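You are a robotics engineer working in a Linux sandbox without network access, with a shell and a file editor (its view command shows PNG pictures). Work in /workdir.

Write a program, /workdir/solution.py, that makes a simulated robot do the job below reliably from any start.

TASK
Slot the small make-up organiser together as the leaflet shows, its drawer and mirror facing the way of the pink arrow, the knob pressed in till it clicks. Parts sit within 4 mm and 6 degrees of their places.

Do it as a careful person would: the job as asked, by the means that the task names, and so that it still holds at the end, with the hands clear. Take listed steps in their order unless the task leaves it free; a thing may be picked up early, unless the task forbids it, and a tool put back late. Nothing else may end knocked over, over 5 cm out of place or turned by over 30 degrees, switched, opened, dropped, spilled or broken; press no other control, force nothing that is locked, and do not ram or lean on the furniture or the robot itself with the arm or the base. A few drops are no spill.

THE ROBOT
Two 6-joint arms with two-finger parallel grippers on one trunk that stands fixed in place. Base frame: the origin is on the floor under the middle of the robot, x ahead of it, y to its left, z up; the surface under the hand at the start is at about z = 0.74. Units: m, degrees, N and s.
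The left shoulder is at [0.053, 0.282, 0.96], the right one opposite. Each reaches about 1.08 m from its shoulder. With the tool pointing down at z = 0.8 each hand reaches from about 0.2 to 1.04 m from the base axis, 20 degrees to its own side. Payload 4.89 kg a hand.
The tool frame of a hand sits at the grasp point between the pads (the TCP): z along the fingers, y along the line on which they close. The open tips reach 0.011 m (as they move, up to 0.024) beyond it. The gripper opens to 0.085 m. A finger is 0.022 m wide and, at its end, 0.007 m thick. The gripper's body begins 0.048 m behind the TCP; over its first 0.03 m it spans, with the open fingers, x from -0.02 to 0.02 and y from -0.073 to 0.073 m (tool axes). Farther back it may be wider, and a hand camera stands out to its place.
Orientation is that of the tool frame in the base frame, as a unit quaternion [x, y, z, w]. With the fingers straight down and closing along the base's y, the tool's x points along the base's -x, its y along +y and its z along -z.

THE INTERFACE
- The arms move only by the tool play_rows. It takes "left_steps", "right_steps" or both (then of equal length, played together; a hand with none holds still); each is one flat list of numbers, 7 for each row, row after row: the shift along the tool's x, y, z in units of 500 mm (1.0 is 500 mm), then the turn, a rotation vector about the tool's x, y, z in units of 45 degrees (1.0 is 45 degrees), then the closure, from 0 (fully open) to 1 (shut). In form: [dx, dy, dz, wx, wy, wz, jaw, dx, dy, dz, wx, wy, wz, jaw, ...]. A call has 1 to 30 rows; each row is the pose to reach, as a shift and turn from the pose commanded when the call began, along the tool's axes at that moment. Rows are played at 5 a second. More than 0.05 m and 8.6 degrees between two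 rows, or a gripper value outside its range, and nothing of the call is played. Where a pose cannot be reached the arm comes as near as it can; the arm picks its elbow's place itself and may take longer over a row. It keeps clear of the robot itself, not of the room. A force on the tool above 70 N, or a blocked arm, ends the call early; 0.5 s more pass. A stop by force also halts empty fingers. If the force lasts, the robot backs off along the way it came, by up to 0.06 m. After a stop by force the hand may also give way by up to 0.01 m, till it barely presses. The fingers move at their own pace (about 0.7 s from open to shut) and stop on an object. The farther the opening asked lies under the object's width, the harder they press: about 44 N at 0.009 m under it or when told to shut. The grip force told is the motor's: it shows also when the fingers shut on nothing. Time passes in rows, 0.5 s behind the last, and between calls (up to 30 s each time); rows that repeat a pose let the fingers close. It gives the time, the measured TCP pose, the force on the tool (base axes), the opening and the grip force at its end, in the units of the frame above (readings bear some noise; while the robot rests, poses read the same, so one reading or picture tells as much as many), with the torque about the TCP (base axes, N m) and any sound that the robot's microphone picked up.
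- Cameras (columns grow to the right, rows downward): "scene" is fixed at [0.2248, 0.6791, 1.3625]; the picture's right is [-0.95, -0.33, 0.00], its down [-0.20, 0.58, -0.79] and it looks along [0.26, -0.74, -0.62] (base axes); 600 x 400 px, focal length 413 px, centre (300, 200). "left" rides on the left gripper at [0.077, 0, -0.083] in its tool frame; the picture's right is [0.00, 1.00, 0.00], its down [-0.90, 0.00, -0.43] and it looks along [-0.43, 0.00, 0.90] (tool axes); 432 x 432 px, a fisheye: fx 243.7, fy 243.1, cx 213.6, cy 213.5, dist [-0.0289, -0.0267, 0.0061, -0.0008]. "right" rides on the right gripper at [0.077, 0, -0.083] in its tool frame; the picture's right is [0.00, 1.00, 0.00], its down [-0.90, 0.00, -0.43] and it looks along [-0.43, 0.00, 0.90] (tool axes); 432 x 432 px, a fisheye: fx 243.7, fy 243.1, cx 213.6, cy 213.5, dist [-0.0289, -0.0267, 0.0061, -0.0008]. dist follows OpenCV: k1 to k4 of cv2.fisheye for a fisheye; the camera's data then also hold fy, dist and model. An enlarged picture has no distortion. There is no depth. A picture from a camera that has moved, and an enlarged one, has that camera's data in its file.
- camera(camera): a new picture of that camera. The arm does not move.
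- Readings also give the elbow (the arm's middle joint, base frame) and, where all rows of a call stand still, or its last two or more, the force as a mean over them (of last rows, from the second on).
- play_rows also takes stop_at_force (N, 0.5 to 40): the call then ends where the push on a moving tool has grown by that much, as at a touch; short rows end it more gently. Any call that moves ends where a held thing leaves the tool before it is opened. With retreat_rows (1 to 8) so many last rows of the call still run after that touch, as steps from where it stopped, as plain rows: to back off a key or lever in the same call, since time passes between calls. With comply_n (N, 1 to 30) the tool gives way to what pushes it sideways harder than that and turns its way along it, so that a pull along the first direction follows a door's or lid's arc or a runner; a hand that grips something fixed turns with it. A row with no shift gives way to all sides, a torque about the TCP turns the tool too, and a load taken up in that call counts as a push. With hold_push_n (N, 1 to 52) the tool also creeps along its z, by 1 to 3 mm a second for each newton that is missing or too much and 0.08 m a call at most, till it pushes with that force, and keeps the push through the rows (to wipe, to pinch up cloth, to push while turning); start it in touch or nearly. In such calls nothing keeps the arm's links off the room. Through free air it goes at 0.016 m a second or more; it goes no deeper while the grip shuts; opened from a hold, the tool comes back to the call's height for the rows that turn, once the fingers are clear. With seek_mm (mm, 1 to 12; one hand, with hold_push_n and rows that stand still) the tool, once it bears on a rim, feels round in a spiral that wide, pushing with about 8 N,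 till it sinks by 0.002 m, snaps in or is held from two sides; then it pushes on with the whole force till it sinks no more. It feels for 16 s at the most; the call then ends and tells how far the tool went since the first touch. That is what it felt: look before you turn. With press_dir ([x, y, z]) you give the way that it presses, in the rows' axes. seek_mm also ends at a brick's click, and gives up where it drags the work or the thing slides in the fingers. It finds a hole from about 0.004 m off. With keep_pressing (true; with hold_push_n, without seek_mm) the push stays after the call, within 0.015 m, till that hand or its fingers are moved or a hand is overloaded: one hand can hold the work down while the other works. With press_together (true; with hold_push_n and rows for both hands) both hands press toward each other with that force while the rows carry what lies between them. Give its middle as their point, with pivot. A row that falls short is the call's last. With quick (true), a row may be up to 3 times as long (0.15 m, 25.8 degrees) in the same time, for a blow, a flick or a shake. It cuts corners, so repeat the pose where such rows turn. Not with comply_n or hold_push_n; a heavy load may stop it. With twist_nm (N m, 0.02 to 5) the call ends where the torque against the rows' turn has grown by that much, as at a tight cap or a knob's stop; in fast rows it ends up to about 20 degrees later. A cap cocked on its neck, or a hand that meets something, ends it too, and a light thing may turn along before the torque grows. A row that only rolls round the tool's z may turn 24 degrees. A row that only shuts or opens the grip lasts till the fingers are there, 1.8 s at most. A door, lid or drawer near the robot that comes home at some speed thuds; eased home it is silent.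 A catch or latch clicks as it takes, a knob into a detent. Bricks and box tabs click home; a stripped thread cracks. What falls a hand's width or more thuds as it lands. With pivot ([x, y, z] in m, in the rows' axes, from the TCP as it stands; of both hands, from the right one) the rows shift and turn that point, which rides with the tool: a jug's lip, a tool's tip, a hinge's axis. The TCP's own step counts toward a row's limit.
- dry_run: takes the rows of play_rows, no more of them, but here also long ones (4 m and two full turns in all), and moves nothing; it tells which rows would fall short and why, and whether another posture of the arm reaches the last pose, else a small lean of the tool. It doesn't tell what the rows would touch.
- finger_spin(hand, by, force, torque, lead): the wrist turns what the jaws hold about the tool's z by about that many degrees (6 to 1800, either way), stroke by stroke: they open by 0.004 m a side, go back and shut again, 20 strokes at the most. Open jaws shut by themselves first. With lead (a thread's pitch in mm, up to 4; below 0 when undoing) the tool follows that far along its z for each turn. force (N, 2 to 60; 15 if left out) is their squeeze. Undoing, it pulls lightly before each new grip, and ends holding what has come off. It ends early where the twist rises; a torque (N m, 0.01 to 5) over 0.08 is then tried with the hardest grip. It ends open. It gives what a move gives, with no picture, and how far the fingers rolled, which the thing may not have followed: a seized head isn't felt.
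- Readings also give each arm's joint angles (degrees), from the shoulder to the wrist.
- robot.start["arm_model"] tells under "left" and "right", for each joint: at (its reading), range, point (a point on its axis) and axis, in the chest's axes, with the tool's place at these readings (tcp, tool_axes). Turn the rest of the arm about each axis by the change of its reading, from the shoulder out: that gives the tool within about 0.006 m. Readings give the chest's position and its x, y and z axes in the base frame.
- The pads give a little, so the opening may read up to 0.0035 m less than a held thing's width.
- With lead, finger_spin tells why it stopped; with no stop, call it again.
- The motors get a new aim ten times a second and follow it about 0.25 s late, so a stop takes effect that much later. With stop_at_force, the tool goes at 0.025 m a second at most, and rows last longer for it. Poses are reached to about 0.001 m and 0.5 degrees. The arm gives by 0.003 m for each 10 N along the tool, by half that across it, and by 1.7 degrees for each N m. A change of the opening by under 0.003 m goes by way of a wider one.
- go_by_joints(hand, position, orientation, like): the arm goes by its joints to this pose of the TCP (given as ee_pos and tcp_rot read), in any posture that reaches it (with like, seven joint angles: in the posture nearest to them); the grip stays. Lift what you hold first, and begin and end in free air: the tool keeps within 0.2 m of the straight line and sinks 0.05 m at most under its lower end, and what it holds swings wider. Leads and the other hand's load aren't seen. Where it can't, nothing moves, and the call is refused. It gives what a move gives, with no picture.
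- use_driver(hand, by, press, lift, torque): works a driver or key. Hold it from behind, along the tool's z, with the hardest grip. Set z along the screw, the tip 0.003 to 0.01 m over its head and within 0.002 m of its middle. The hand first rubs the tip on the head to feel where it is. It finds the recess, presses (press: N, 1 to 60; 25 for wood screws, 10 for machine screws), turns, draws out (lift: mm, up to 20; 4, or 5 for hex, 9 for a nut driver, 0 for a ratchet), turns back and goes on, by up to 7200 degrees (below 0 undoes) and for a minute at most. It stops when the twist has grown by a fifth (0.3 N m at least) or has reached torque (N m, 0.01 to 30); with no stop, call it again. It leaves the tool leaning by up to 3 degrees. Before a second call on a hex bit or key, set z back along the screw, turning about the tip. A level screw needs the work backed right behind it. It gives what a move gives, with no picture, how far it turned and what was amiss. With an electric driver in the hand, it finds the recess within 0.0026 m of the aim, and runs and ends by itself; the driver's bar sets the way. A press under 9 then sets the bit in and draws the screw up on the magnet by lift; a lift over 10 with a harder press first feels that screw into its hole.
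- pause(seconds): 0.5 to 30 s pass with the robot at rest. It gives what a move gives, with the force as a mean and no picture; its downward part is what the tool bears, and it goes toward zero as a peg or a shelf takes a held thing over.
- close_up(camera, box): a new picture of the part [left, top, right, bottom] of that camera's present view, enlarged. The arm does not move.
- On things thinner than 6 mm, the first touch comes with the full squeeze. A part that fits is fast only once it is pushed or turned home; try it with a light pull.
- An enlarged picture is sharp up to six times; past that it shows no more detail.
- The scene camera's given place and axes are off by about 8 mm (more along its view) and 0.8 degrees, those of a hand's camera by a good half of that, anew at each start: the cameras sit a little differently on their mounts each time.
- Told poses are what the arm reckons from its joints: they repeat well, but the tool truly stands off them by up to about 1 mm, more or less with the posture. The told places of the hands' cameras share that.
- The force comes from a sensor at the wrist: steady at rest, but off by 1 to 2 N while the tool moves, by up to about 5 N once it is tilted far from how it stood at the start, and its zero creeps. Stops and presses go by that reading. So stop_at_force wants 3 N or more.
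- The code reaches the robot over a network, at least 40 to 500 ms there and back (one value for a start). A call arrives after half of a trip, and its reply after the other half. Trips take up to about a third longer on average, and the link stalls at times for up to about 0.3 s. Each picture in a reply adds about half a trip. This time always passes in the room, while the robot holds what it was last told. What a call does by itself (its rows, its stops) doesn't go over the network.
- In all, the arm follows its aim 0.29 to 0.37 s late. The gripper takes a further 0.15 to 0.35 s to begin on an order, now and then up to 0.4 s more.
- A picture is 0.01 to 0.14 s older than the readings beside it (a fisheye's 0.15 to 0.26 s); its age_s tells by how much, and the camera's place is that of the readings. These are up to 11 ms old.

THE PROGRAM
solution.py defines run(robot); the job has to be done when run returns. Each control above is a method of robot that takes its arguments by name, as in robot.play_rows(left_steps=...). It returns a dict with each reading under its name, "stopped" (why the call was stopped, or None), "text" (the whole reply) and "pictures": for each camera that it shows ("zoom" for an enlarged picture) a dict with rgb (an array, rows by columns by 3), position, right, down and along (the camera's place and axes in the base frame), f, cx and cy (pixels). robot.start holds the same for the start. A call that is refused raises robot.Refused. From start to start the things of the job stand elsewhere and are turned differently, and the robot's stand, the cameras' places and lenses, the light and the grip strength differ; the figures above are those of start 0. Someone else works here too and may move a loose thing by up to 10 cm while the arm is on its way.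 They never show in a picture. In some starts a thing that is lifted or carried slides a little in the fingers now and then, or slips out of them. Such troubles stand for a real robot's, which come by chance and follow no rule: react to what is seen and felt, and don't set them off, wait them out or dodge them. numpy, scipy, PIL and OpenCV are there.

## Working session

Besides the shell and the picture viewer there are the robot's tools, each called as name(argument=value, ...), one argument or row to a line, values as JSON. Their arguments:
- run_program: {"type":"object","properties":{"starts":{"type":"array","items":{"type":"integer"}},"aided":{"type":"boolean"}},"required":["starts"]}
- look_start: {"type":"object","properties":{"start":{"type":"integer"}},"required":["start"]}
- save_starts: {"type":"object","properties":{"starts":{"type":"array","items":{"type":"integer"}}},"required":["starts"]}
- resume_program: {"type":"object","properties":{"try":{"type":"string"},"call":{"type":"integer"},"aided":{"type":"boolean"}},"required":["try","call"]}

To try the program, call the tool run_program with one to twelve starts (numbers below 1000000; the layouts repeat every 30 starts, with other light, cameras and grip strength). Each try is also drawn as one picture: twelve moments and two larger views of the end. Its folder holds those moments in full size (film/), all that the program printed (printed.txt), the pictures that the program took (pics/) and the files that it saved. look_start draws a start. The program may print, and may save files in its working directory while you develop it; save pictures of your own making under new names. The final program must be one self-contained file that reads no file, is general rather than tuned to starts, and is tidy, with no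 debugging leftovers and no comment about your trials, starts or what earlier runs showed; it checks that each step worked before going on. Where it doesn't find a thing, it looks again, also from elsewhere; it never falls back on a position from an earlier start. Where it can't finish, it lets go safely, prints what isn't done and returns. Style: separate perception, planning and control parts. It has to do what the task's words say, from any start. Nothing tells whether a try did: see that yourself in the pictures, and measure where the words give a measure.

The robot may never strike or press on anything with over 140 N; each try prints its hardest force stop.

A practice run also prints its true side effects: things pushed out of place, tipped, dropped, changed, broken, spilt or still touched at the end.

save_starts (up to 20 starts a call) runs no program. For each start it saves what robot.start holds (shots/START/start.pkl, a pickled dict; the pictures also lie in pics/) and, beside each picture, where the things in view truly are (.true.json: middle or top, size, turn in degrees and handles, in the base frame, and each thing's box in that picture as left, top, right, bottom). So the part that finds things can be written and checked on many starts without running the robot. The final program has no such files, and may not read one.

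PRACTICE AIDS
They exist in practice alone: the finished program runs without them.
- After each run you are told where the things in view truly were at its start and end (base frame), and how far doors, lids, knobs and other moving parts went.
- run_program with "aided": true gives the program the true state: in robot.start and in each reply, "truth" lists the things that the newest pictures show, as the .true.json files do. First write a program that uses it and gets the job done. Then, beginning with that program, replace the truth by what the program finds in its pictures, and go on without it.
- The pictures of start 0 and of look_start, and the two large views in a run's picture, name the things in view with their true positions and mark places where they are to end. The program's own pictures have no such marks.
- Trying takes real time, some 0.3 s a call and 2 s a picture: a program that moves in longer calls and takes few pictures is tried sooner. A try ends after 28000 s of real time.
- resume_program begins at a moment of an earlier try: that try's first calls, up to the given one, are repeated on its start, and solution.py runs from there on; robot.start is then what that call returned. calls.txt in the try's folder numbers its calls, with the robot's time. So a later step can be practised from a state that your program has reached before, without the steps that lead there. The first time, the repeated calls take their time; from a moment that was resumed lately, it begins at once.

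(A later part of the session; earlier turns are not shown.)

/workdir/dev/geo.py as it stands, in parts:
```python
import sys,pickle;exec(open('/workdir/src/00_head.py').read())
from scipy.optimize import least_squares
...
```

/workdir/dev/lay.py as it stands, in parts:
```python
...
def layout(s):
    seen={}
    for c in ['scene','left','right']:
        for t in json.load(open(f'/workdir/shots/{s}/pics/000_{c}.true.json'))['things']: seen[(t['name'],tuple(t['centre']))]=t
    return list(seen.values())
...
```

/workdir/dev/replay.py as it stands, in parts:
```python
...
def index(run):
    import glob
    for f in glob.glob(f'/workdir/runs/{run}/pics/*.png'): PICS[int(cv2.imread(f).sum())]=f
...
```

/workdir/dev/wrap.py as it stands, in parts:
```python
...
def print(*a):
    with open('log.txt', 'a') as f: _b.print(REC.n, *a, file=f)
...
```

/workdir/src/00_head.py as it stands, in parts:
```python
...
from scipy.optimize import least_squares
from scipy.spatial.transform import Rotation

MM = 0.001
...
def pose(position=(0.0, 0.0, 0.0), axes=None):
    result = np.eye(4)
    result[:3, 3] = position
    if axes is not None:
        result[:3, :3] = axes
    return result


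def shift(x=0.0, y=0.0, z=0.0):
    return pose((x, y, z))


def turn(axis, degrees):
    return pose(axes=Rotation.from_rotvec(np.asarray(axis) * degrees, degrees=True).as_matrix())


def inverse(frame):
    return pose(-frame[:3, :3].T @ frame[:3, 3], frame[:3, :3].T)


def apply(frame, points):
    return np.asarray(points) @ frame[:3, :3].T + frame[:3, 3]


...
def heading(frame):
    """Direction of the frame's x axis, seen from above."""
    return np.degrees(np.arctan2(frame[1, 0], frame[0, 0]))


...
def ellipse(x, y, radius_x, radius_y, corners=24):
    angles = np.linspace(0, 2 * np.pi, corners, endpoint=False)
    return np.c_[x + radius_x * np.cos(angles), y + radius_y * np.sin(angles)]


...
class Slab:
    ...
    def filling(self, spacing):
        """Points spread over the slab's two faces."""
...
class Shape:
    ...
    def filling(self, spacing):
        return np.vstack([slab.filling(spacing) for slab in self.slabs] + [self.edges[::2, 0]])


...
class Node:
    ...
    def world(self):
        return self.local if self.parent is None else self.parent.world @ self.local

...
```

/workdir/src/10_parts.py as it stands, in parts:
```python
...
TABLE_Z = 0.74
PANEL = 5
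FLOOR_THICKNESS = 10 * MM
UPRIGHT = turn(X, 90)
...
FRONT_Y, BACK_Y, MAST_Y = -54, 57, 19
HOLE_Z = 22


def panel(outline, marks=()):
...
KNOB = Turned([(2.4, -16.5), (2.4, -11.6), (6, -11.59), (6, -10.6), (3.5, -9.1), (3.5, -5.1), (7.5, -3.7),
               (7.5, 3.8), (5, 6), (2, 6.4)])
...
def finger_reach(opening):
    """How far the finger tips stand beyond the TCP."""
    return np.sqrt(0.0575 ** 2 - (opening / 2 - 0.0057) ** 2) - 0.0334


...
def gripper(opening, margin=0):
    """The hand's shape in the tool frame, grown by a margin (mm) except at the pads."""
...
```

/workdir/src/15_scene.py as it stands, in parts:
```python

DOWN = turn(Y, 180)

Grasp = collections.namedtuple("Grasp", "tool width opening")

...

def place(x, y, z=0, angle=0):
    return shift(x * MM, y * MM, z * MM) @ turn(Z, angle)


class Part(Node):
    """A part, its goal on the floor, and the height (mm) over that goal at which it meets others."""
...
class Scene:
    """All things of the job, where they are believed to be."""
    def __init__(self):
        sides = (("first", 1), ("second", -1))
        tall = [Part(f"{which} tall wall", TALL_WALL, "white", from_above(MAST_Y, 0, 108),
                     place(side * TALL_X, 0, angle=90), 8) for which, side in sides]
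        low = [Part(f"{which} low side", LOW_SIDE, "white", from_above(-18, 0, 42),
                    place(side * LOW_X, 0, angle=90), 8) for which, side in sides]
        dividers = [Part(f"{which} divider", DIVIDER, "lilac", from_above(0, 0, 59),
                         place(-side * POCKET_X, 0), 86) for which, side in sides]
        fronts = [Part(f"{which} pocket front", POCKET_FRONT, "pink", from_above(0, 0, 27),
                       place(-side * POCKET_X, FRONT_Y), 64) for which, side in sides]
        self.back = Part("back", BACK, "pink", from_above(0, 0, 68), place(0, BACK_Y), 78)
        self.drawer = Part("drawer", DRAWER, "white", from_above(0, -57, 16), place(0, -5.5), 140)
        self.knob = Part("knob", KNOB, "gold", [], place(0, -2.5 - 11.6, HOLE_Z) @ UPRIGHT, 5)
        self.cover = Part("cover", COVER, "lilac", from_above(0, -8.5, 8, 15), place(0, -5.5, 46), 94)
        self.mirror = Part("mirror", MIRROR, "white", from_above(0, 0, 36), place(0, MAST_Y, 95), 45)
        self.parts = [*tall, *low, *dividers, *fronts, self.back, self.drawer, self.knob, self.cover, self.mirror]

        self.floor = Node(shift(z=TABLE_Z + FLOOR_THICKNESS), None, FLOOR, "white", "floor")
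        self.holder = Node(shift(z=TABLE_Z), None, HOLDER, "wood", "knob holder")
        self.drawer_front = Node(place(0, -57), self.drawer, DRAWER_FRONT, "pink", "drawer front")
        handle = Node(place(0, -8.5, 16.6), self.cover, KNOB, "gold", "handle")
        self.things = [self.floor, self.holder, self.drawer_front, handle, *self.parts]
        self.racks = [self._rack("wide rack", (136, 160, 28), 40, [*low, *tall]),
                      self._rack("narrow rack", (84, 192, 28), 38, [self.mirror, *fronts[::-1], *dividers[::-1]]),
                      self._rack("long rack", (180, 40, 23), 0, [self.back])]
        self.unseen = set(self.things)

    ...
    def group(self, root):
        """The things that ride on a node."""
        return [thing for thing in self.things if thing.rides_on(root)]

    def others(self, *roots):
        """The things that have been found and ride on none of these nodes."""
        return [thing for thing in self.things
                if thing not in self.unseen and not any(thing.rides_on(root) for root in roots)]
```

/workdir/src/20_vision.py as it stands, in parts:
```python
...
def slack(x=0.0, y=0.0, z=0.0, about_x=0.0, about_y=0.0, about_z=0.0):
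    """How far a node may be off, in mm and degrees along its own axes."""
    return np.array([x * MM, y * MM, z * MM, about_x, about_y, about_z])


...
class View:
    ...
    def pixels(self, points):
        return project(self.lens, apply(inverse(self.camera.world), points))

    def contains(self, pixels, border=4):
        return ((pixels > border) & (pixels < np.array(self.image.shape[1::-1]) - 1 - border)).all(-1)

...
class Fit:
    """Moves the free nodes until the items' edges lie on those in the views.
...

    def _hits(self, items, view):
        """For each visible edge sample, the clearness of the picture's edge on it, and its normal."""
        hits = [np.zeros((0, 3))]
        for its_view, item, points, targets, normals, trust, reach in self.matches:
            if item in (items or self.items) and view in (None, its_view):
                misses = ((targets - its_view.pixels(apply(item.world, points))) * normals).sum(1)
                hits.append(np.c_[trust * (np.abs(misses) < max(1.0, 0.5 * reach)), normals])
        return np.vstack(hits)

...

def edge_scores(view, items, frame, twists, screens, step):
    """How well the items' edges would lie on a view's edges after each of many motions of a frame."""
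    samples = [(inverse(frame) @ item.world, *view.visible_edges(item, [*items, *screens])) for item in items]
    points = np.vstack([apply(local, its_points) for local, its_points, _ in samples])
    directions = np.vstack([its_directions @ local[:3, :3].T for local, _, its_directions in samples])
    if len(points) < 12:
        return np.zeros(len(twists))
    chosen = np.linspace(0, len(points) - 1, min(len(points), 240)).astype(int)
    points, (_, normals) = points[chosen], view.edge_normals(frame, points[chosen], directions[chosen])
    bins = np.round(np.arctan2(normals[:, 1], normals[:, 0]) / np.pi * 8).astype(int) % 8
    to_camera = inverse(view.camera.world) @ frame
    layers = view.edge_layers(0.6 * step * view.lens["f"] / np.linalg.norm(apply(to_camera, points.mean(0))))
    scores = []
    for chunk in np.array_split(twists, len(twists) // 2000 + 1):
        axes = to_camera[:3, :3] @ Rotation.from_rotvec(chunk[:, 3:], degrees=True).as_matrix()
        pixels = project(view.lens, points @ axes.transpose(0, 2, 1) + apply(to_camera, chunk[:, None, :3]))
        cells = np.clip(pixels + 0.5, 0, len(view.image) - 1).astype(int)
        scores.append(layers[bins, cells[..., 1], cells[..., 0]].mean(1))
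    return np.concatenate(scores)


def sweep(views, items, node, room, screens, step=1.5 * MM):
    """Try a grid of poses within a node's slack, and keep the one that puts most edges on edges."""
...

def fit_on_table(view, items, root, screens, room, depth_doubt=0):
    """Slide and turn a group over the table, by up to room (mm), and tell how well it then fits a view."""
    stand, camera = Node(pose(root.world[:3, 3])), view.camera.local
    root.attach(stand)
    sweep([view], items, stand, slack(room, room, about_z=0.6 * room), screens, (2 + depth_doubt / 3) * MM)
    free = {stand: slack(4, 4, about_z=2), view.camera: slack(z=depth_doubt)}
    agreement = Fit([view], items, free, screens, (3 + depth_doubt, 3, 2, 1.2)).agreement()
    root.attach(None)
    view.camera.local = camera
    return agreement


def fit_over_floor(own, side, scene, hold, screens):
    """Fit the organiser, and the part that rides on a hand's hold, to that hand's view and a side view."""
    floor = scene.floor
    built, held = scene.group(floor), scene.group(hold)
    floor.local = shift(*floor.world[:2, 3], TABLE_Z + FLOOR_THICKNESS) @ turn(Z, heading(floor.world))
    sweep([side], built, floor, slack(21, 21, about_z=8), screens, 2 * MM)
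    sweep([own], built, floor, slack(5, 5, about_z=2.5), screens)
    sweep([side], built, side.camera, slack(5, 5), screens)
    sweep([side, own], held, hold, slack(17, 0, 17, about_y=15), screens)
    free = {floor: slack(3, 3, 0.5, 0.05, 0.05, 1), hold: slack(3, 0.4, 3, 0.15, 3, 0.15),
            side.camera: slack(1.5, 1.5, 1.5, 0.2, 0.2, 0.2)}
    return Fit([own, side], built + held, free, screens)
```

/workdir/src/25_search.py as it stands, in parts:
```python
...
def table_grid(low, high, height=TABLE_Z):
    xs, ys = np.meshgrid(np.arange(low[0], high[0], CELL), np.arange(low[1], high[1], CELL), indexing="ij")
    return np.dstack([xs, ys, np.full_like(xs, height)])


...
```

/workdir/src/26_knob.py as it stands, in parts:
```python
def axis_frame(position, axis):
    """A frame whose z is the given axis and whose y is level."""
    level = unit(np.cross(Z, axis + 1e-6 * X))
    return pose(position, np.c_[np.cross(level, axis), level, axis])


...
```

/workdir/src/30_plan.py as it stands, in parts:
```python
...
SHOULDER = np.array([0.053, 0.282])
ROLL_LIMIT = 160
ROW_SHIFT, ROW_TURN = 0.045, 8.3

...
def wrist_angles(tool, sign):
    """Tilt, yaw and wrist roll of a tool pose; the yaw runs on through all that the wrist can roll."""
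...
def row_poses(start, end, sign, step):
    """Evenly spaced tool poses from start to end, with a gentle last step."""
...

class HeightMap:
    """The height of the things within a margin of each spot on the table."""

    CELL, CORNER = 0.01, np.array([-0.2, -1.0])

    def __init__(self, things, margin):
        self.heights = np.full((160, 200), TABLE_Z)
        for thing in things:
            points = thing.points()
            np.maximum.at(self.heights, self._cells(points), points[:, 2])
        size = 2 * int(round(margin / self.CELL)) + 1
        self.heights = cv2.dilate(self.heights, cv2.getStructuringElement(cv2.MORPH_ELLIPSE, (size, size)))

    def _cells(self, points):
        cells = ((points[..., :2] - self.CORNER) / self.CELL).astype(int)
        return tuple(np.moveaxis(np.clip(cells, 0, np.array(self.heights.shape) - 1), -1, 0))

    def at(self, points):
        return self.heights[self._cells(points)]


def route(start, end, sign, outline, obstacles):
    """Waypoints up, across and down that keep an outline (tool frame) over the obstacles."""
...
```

View /workdir/pics/m.png

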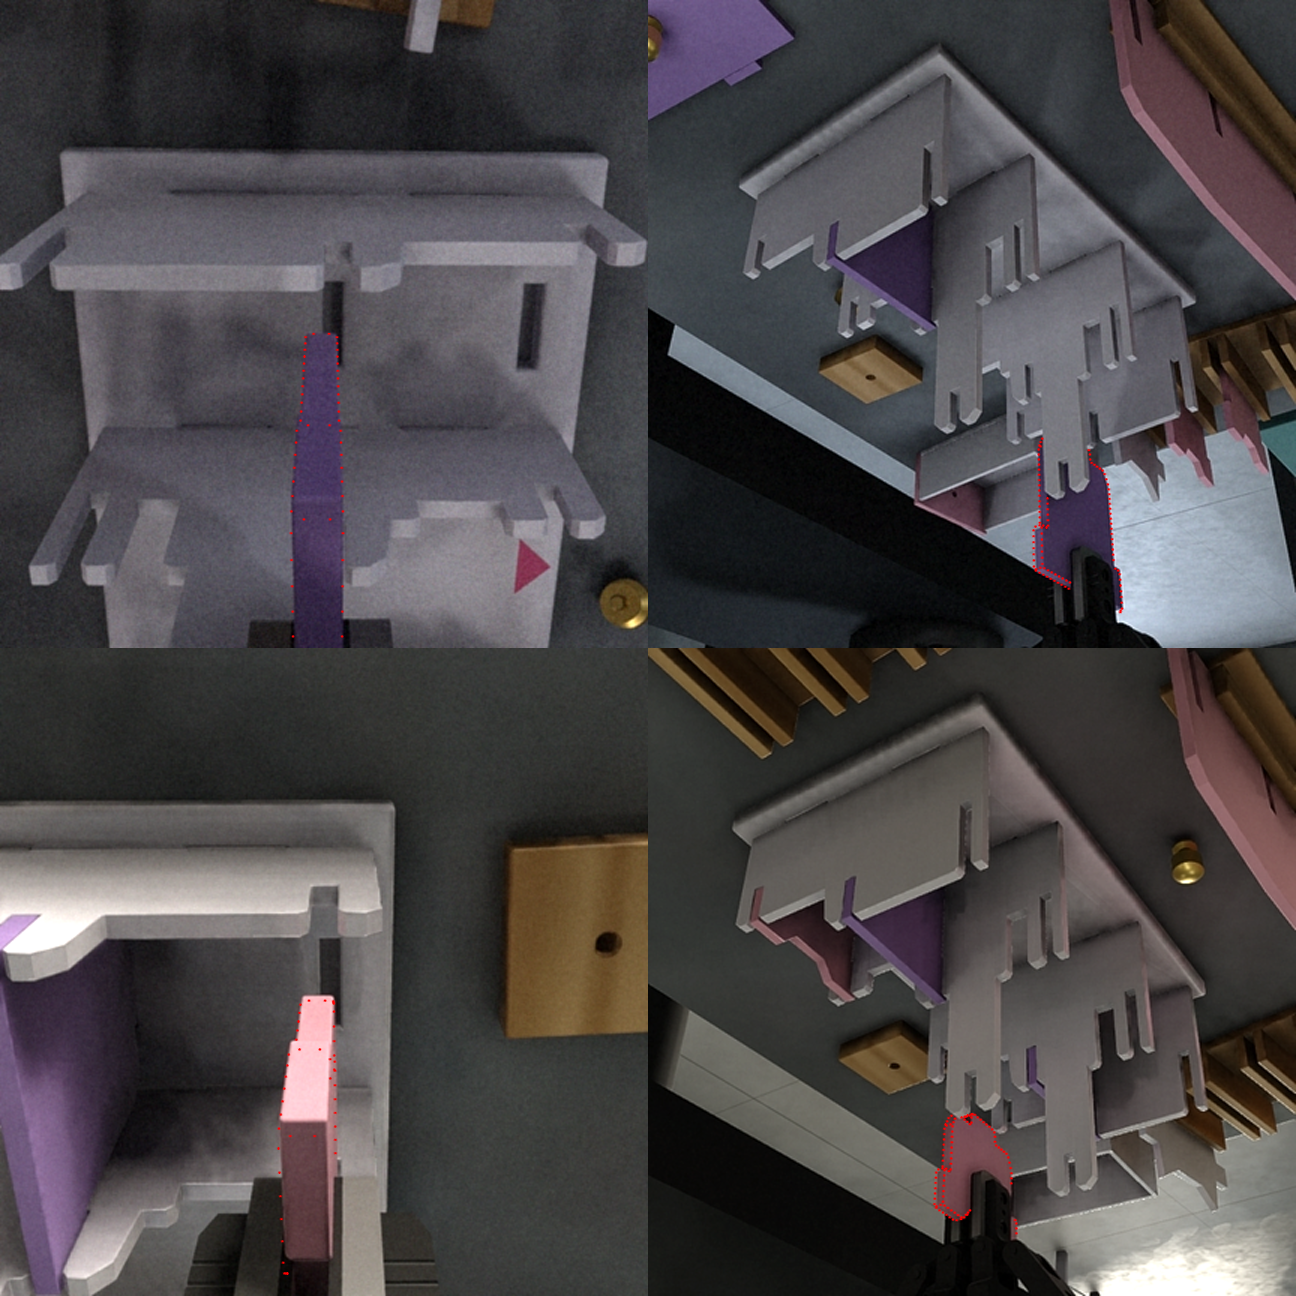

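```bash
cd /workdir && cp -r src src_v1 && python3 - <<'EOF'
p='src/20_vision.py';s=open(p).read()
a=s.index('def fit_over_floor(')
s=s[:a]+'''def fit_over_floor(own, side, detail, scene, hold, screens):
    """Fit the organiser and a held part to the holding hand's view and two views from the side."""
    floor = scene.floor
    built, held = scene.group(floor), scene.group(hold)
    floor.local = shift(*floor.world[:2, 3], TABLE_Z + FLOOR_THICKNESS) @ turn(Z, heading(floor.world))
    free = {floor: slack(3, 3, 0.5, 0.05, 0.05, 1), side.camera: slack(1.5, 1.5, 1.5, 0.2, 0.2, 0.2)}

    def floor_pushed():
        sweep([side], built, floor, slack(21, 21, about_z=8), screens, 2 * MM)
        sweep([own], built, floor, slack(5, 5, about_z=2.5), screens)
        sweep([side], built, side.camera, slack(5, 5), screens)

    def part_slid():
        sweep([detail], held, hold, slack(17, 0, 17, about_y=20), screens)

    floor_fit = best_fit([own, side], built, free, screens, floor_pushed)
    part_fit = best_fit([own, detail], held, {hold: slack(3, 0.4, 3, 0.15, 3, 0.15), side.camera: slack(0.5, 0.5)},
                        screens, part_slid)
    print("   fits", [round(f.agreement(v), 2) for f in (floor_fit, part_fit) for v in f.views])  #D
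    return min(floor_fit.agreement(own) + 0.1, floor_fit.agreement(side)), part_fit.agreement(detail)
'''
s=s.replace('''def fit_on_table(''','''def best_fit(views, items, free, screens, search):
    """Fit once from where the free nodes are and once from where a search puts them; keep the better."""
    origins, trials = {node: node.local for node in free}, []
    for prepare in (None, search):
        for node, origin in origins.items():
            node.local = origin
        if prepare:
            prepare()
        fit = Fit(views, items, free, screens)
        trials.append((sum(map(fit.agreement, views)), fit, {node: node.local for node in free}))
    _, fit, places = max(trials, key=lambda trial: trial[0])
    for node, local in places.items():
        node.local = local
    return fit


def fit_on_table(''')
a=s.index('    def _hits(');b=s.index('def edge_scores(')
s=s[:a]+'''    def _hits(self, view):
        """For each visible edge sample, the clearness of the picture's edge on it, and its normal."""
        hits = [np.zeros((0, 3))]
        for its_view, item, points, targets, normals, trust, reach in self.matches:
            if view in (None, its_view):
                misses = ((targets - its_view.pixels(apply(item.world, points))) * normals).sum(1)
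                hits.append(np.c_[trust * (np.abs(misses) < max(1.0, 0.5 * reach)), normals])
        return np.vstack(hits)

    def clearness(self):
        hits = self._hits(None)
        return float(hits[:, 0].sum() / max(len(hits), 12))

    def agreement(self, view=None):
        """Share of the edge samples that lie on edges, in the direction in which it is lowest."""
        hits = self._hits(view)
        weights = (hits[:, 1:] @ ellipse(0, 0, 1, 1).T) ** 2
        return float(((hits[:, 0] > 0) @ weights / np.maximum(weights.sum(0), 3)).min())


'''+s[b:]
open(p,'w').write(s)

p='src/15_scene.py';s=open(p).read()
a=s.index('Grasp =');b=s.index('def place(')
s=s[:a]+'''PAD_HALF_WIDTH = 11 * MM

Grasp = collections.namedtuple("Grasp", "tool width lean")


def from_above(x, y, z, width=PANEL, flips=(0, 180), leans=(0, -12, 12, -24, 24)):
    """Tool poses, in a part's frame, that hold it across y with the finger tips at a point (mm)."""
    return [Grasp(shift(x * MM, y * MM, z * MM) @ DOWN @ turn(Z, flip) @ turn(Y, lean)
                  @ shift(z=-finger_reach(width * MM) - PAD_HALF_WIDTH * np.tan(np.radians(abs(lean)))),
                  width * MM, lean)
            for lean in leans for flip in flips]


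'''+s[b:]
s=s.replace('from_above(-18, 0, 42)','from_above(-15, 0, 42)').replace('place(0, -5.5), 140','place(0, -7), 140').replace('place(0, -5.5, 46), 94','place(0, -6.1, 46), 94')
s=s.replace('''        self.knob = Part("knob", KNOB, "gold", [], place(0, -2.5 - 11.6, HOLE_Z) @ UPRIGHT, 5)
''','''        sideways = [grasp._replace(tool=inverse(LYING) @ grasp.tool)
                    for grasp in from_above(4, 0, -6, KNOB_WIDTH, (180,), (0, -12))]
        self.knob = Part("knob", KNOB, "gold", sideways, place(0, -76.1, HOLE_Z, -90) @ LYING, 5)
''').replace('from_above(0, -8.5, 8, 15)','from_above(0, -8.5, 7, KNOB_WIDTH)')
s=s.replace('DOWN = turn(Y, 180)\n\n','DOWN, LYING = turn(Y, 180), turn(Y, 90)\n')
open(p,'w').write(s)
p='src/10_parts.py';s=open(p).read()
s=s.replace('HOLE_Z = 22\n','HOLE_Z = 22\nKNOB_WIDTH = 15\n');open(p,'w').write(s)

p='src/30_plan.py';s=open(p).read()
a=s.index('class HeightMap')
s=s[:a]+'''def route(start, end, sign, outline, ceiling):
    """The ends of the crossing on which an outline (tool frame) stays over a height."""
    hang = max(tool[2, 3] - apply(tool, outline)[:, 2].min() for tool in [start, *row_poses(start, end, sign, 1.0)])
    return [shift(z=max(0.0, ceiling + hang - tool[2, 3])) @ tool for tool in (start, end)]


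def clearance(tool, opening, obstacles):
    """The widest of a few margins (mm) by which the hand clears the points; 0 if none."""
    local = apply(inverse(tool), obstacles)
    local = local[np.linalg.norm(local[:, :2], axis=1) < 0.13]
    for margin in (8, 4, 1):
        hand = gripper(round(opening, 3), margin)
        if (apply(tool, hand.filling(0.01))[:, 2].min() > TABLE_Z
                and not any(slab.contains(local).any() for slab in hand.slabs)):
            return margin
    return 0


def awkwardness(tools, opening, sign, obstacles):
    """A cost for some tool poses that grows with wrist roll and with nearness to things."""
    roll = max(abs(wrist_angles(tool, sign)[2]) for tool in tools)
    room = min(clearance(tool, opening, obstacles) for tool in tools) if roll < ROLL_LIMIT else 0
    return roll / ROLL_LIMIT + 8 / room if room else np.inf


def ranked(options, cost):
    """The options of finite cost, cheapest first."""
    costs = [cost(option) for option in options]
    return [options[k] for k in np.argsort(costs, kind="stable") if np.isfinite(costs[k])]


def ranked_grasps(scene, part, sign):
    """The grasps with which a hand could both take a part and set it in its place."""
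    obstacles, frames = scene.cloud(part), (part.world, scene.floor.world @ part.goal)
    return ranked(part.grasps, lambda grasp: abs(grasp.lean) / 10 + awkwardness(
        [frame @ grasp.tool for frame in frames], grasp.width + PLAY, sign, obstacles))


def laying_lean(grasp):
    """The lean of the tool that brings a held knob's axis nearest to level, and the slope that remains."""
    leans = np.arange(0, STEEPEST_LEAN + 1, 5)
    slopes = np.degrees(np.arcsin([min(1, abs((DOWN @ turn(Y, lean) @ inverse(grasp.tool))[2, 2])) for lean in leans]))
    return leans[slopes.argmin()], slopes.min()


def ranked_tipping_grasps(scene, sign):
    """The grasps on the knob's head with which it could be laid on its side."""
    knob, width, obstacles = scene.knob.world, KNOB_WIDTH * MM, scene.cloud(scene.knob)
    grasps = []
    for yaw, lean in itertools.product(heading(knob) + np.arange(0, 360, 22.5), (0, -12, -20, -30)):
        tips = pose(knob[:3, 3]) @ turn(Z, yaw) @ DOWN @ turn(Y, lean) @ shift(3 * MM, 0, 5 * MM)
        rise = max(0.0, TABLE_Z + MM - apply(tips, PAD_HALF_WIDTH * X)[2])
        if rise < 4.5 * MM:
            grasps.append(Grasp(inverse(knob) @ shift(z=rise) @ tips @ shift(z=-finger_reach(width)), width, lean))

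    def cost(grasp):
        askew, slope = abs(grasp.tool[2, 1]), laying_lean(grasp)[1]
        shallowness = (inverse(grasp.tool)[2, 3] - finger_reach(width)) / MM
        return (20 * max(0.0, askew - 0.15) + (slope / 20) ** 2 + shallowness / 3
                + awkwardness([knob @ grasp.tool], width + PLAY, sign, obstacles))

    return ranked(grasps, cost)


def free_spots(scene):
    """A few points of bare table among the things, roomiest first."""
    things = scene.cloud(scene.knob)[::5, :2]
    spots = table_grid(things.min(0), things.max(0))[::3, ::3].reshape(-1, 3)
    rim = ConvexHull(things).equations
    room = np.min([KDTree(things).query(spots[:, :2])[0],
                   KDTree(scene.floor.points()[:, :2]).query(spots[:, :2])[0] - 0.015,
                   0.02 - (spots[:, :2] @ rim[:, :2].T + rim[:, 2]).max(1)], axis=0)
    while room.max() > 0.025:
        spot = spots[room.argmax()]
        yield spot
        room[np.linalg.norm(spots - spot, axis=1) < 0.05] = 0


def ranked_layings(scene, grasp, spot, sign):
    """Tool poses that lay a held knob on its side at a spot, where it can then be taken from above."""
    obstacles, lean, tools = scene.cloud(scene.knob), laying_lean(grasp)[0], []
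    outline = np.vstack([gripper(grasp.width).filling(0.01), apply(inverse(grasp.tool), KNOB.filling(MM))])
    for yaw in range(0, 360, 20):
        tool = turn(Z, yaw) @ DOWN @ turn(Y, lean)
        knob = tool @ inverse(grasp.tool)
        tools.append(pose(spot - (*knob[:2, 3], apply(tool, outline)[:, 2].min() - MM)) @ tool)

    def cost(tool):
        retaken = axis_frame(spot, (tool @ inverse(grasp.tool))[:3, 2]) @ scene.knob.grasps[0].tool
        return awkwardness([tool], grasp.width + PLAY, sign, obstacles) + (wrist_angles(retaken, sign)[2] / 130) ** 4

    return ranked(tools, cost)
'''
s=s.replace('ROLL_LIMIT = 160\n','ROLL_LIMIT = 165\nSTEEPEST_LEAN = 55\nPLAY = 16 * MM\n')
open(p,'w').write(s)
p='src/00_head.py';s=open(p).read()
s=s.replace('from scipy.spatial.transform','from scipy.spatial import ConvexHull, KDTree\nfrom scipy.spatial.transform');open(p,'w').write(s)
p='src/15_scene.py';s=open(p).read()
s+='''
    def cloud(self, *roots):
        """Points on all the other things."""
        return np.vstack([thing.points() for thing in self.others(*roots)])

    def corners(self, root):
        return np.vstack([thing.corners() for thing in self.group(root)])
'''
open(p,'w').write(s)
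EOF
cat > dev/t3.py <<'EOF'
"""offline planning check on the 30 true layouts"""
exec(open('/workdir/dev/lib.py').read());exec(open('/workdir/dev/lay.py').read().split('if __name__')[0])
def true_scene(s):
    sc=Scene();sc.unseen=set();L=layout(s)
    get=lambda n:sorted([t for t in L if t['name']==n],key=lambda t:t['centre'][0])
    def at(t,z=TABLE_Z,flip=False): return shift(*t['centre'][:2],z)@turn(Z,t['yaw'])
    f=get('white organiser floor')[0];sc.floor.local=at(f,.75)
    for r,names in zip(sc.racks,(['low white side','tall white wall'],['cat-ear mirror','pink pocket front','lilac divider'],['long pink back'])):
        T=[t for n in names for t in get(n)];r.local=shift(*np.mean([t['centre'][:2] for t in T],0),TABLE_Z)@turn(Z,-90+(T[0]['yaw']+180)%180-90)
    sc.holder.local=shift(f['centre'][0]-.12,f['centre'][1]-.06,TABLE_Z)
    sc.cover.local=at(get('lilac drawer cover')[0]);d=get('small organiser drawer')[0];sc.drawer.local=shift(*d['centre'][:2],TABLE_Z)@turn(Z,-180+(d['yaw']+180)%180)
    k=get('gold drawer knob')[0];ax=apply(turn(Z,-90)@turn(Y,k['tilt']),Z);sc.knob.local=axis_frame(np.array(k['centre'])+.005*ax,ax)
    return sc
if __name__=='__main__':
  for s in range(30):
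    sc=true_scene(s);sg=1 if sc.knob.world[1,3]>sc.floor.world[1,3] else -1;t=time.time()
    G=ranked_tipping_grasps(sc,sg);S=list(free_spots(sc))
    if not G: print(s,'NO GRASP');continue
    g=G[0];T=sc.knob.world@g.tool
    print(s,len(G),'lean',g.lean,'yaw',round(wrist_angles(T,sg)[1]),'clear',clearance(T,.031,sc.cloud(sc.knob)),'depth %.1f'%((finger_reach(.015)-inverse(g.tool)[2,3])*1e3),np.array(laying_lean(g)),[(p[:2].round(2).tolist(),[round(wrist_angles(x,sg)[1]) for x in ranked_layings(sc,g,p,sg)[:3]]) for p in S[:2]],len(S),'%.1fs'%(time.time()-t))
EOF
python3 dev/t3.py
```

```text
0 57 lean -30 yaw -45 clear 8 depth 5.0 [55.  5.] [([0.27, 0.11], [-140, 60, 80]), ([0.38, 0.26], [100, -100, -120])] 14 0.5s
1 58 lean -30 yaw -22 clear 8 depth 5.0 [55.  5.] [([0.35, 0.18], [80, 100, -100]), ([0.58, -0.16], [40, 20, 0])] 13 0.5s
2 5 lean -30 yaw 0 clear 4 depth 5.0 [55.  5.] [([0.35, 0.19], [100, 120, -160]), ([0.26, -0.14], [-180, -200, -220])] 11 0.8s
3 54 lean -30 yaw 23 clear 8 depth 5.0 [55.  5.] [([0.28, 0.01], [160, 140, 180]), ([0.28, 0.07], [160, 180, 140])] 10 0.5s
4 48 lean -30 yaw -22 clear 8 depth 5.0 [55.  5.] [([0.27, -0.11], [160, 180, 20]), ([0.45, -0.11], [140, 160, 120])] 15 0.7s
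5 60 lean -30 yaw -45 clear 8 depth 5.0 [55.  5.] [([0.31, 0.15], [-140, -120, 100]), ([0.3, 0.0], [-160, -140, 80])] 10 0.6s
6 38 lean -30 yaw 45 clear 8 depth 5.0 [55.  5.] [([0.27, 0.09], [160, 180, -60]), ([0.27, 0.04], [160, 180, 140])] 14 0.7s
7 28 lean -30 yaw 67 clear 8 depth 5.0 [55.  5.] [([0.29, 0.04], [60, -140, -160]), ([0.28, -0.01], [-160, 60, 40])] 17 0.7s
8 42 lean -30 yaw 45 clear 8 depth 5.0 [55.  5.] [([0.32, 0.2], [160, 180, 140]), ([0.32, 0.15], [160, 180, 140])] 14 0.6s
9 20 lean -30 yaw 45 clear 4 depth 1.5 [30.    2.19] [([0.26, -0.14], [-200, 40, -220]), ([0.28, -0.0], [-60, -40, -80])] 15 0.5s
10 32 lean -30 yaw 45 clear 8 depth 5.0 [55.  5.] [([0.29, 0.11], [160, 180, 140]), ([0.28, 0.02], [160, 140, 180])] 12 0.5s
11 29 lean -30 yaw 45 clear 8 depth 5.0 [55.  5.] [([0.27, -0.05], [160, 140, 180]), ([0.27, 0.0], [160, 140, 180])] 9 0.7s
12 60 lean -30 yaw -22 clear 8 depth 5.0 [55.  5.] [([0.32, -0.09], [-180, -200, 60]), ([0.33, 0.05], [-140, 80, -160])] 8 0.5s
13 56 lean -30 yaw -22 clear 8 depth 5.0 [55.  5.] [([0.64, -0.06], [120]), ([0.63, -0.01], [-140, -160, 120])] 16 0.6s
14 59 lean -30 yaw 90 clear 8 depth 5.0 [55.  5.] [([0.27, 0.01], [160, 180, 140]), ([0.27, 0.06], [160, 180, 140])] 7 0.6s
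15 32 lean -20 yaw -23 clear 8 depth 0.8 [55. 15.] [([0.39, 0.25], [120, -140, 140]), ([0.54, 0.15], [-120, -140, -160])] 16 0.8s
16 50 lean -30 yaw -68 clear 8 depth 5.0 [55.  5.] [([0.27, 0.08], [160, 180, 140]), ([0.27, 0.14], [160, 180, -60])] 15 0.6s
17 52 lean -30 yaw 0 clear 8 depth 5.0 [55.  5.] [([0.37, 0.21], [160, 180, 140]), ([0.32, 0.2], [160, 180, 140])] 18 0.6s
18 6 lean -30 yaw -45 clear 8 depth 5.0 [55.  5.] [([0.35, 0.2], [160, 180, 140]), ([0.4, 0.22], [160, 180, 140])] 18 1.0s
19 43 lean -30 yaw 23 clear 8 depth 5.0 [55.  5.] [([0.39, 0.13], [160, 140, 180]), ([0.39, 0.0], [140, 160, 120])] 16 0.5s
20 1 lean -20 yaw 0 clear 1 depth 0.8 [55. 15.] [([0.36, 0.04], [80, 100, 120]), ([0.37, 0.09], [60, 80, 100])] 7 0.6s
21 15 lean -30 yaw 23 clear 8 depth 5.0 [55.  5.] [([0.3, 0.19], [160, 180, 200]), ([0.28, 0.09], [160, 180, 140])] 17 0.8s
22 18 lean -30 yaw 23 clear 8 depth 5.0 [55.  5.] [([0.33, 0.22], [160, 180, 140]), ([0.32, -0.09], [140, 160, 120])] 11 0.8s
23 60 lean -30 yaw -45 clear 8 depth 5.0 [55.  5.] [([0.44, 0.09], [-140, 100, -160]), ([0.31, -0.1], [-160, 60, -180])] 14 0.6s
24 56 lean -30 yaw -67 clear 8 depth 5.0 [55.  5.] [([0.28, 0.04], [60, -160, -140]), ([0.28, 0.1], [-140, 80, -160])] 17 0.5s
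25 60 lean -30 yaw -45 clear 8 depth 5.0 [55.  5.] [([0.33, 0.14], [80, -140, -120]), ([0.33, 0.09], [-140, 80, 60])] 11 0.5s
26 59 lean -30 yaw -45 clear 8 depth 5.0 [55.  5.] [([0.39, -0.08], [60, -160, -140]), ([0.39, -0.02], [60, -140, -160])] 14 0.5s
27 52 lean -30 yaw -45 clear 8 depth 5.0 [55.  5.] [([0.26, -0.12], [-180, -200, -220]), ([0.54, 0.1], [-120, -140, -160])] 16 0.7s
28 60 lean -30 yaw -45 clear 8 depth 5.0 [55.  5.] [([0.27, 0.03], [60, -160, -140]), ([0.27, 0.09], [60, -140, -160])] 11 0.5s
29 20 lean -30 yaw -23 clear 8 depth 5.0 [55.  5.] [([0.28, 0.18], [160, 180, -20]), ([0.26, 0.05], [160, 180, 140])] 21 0.9s
```

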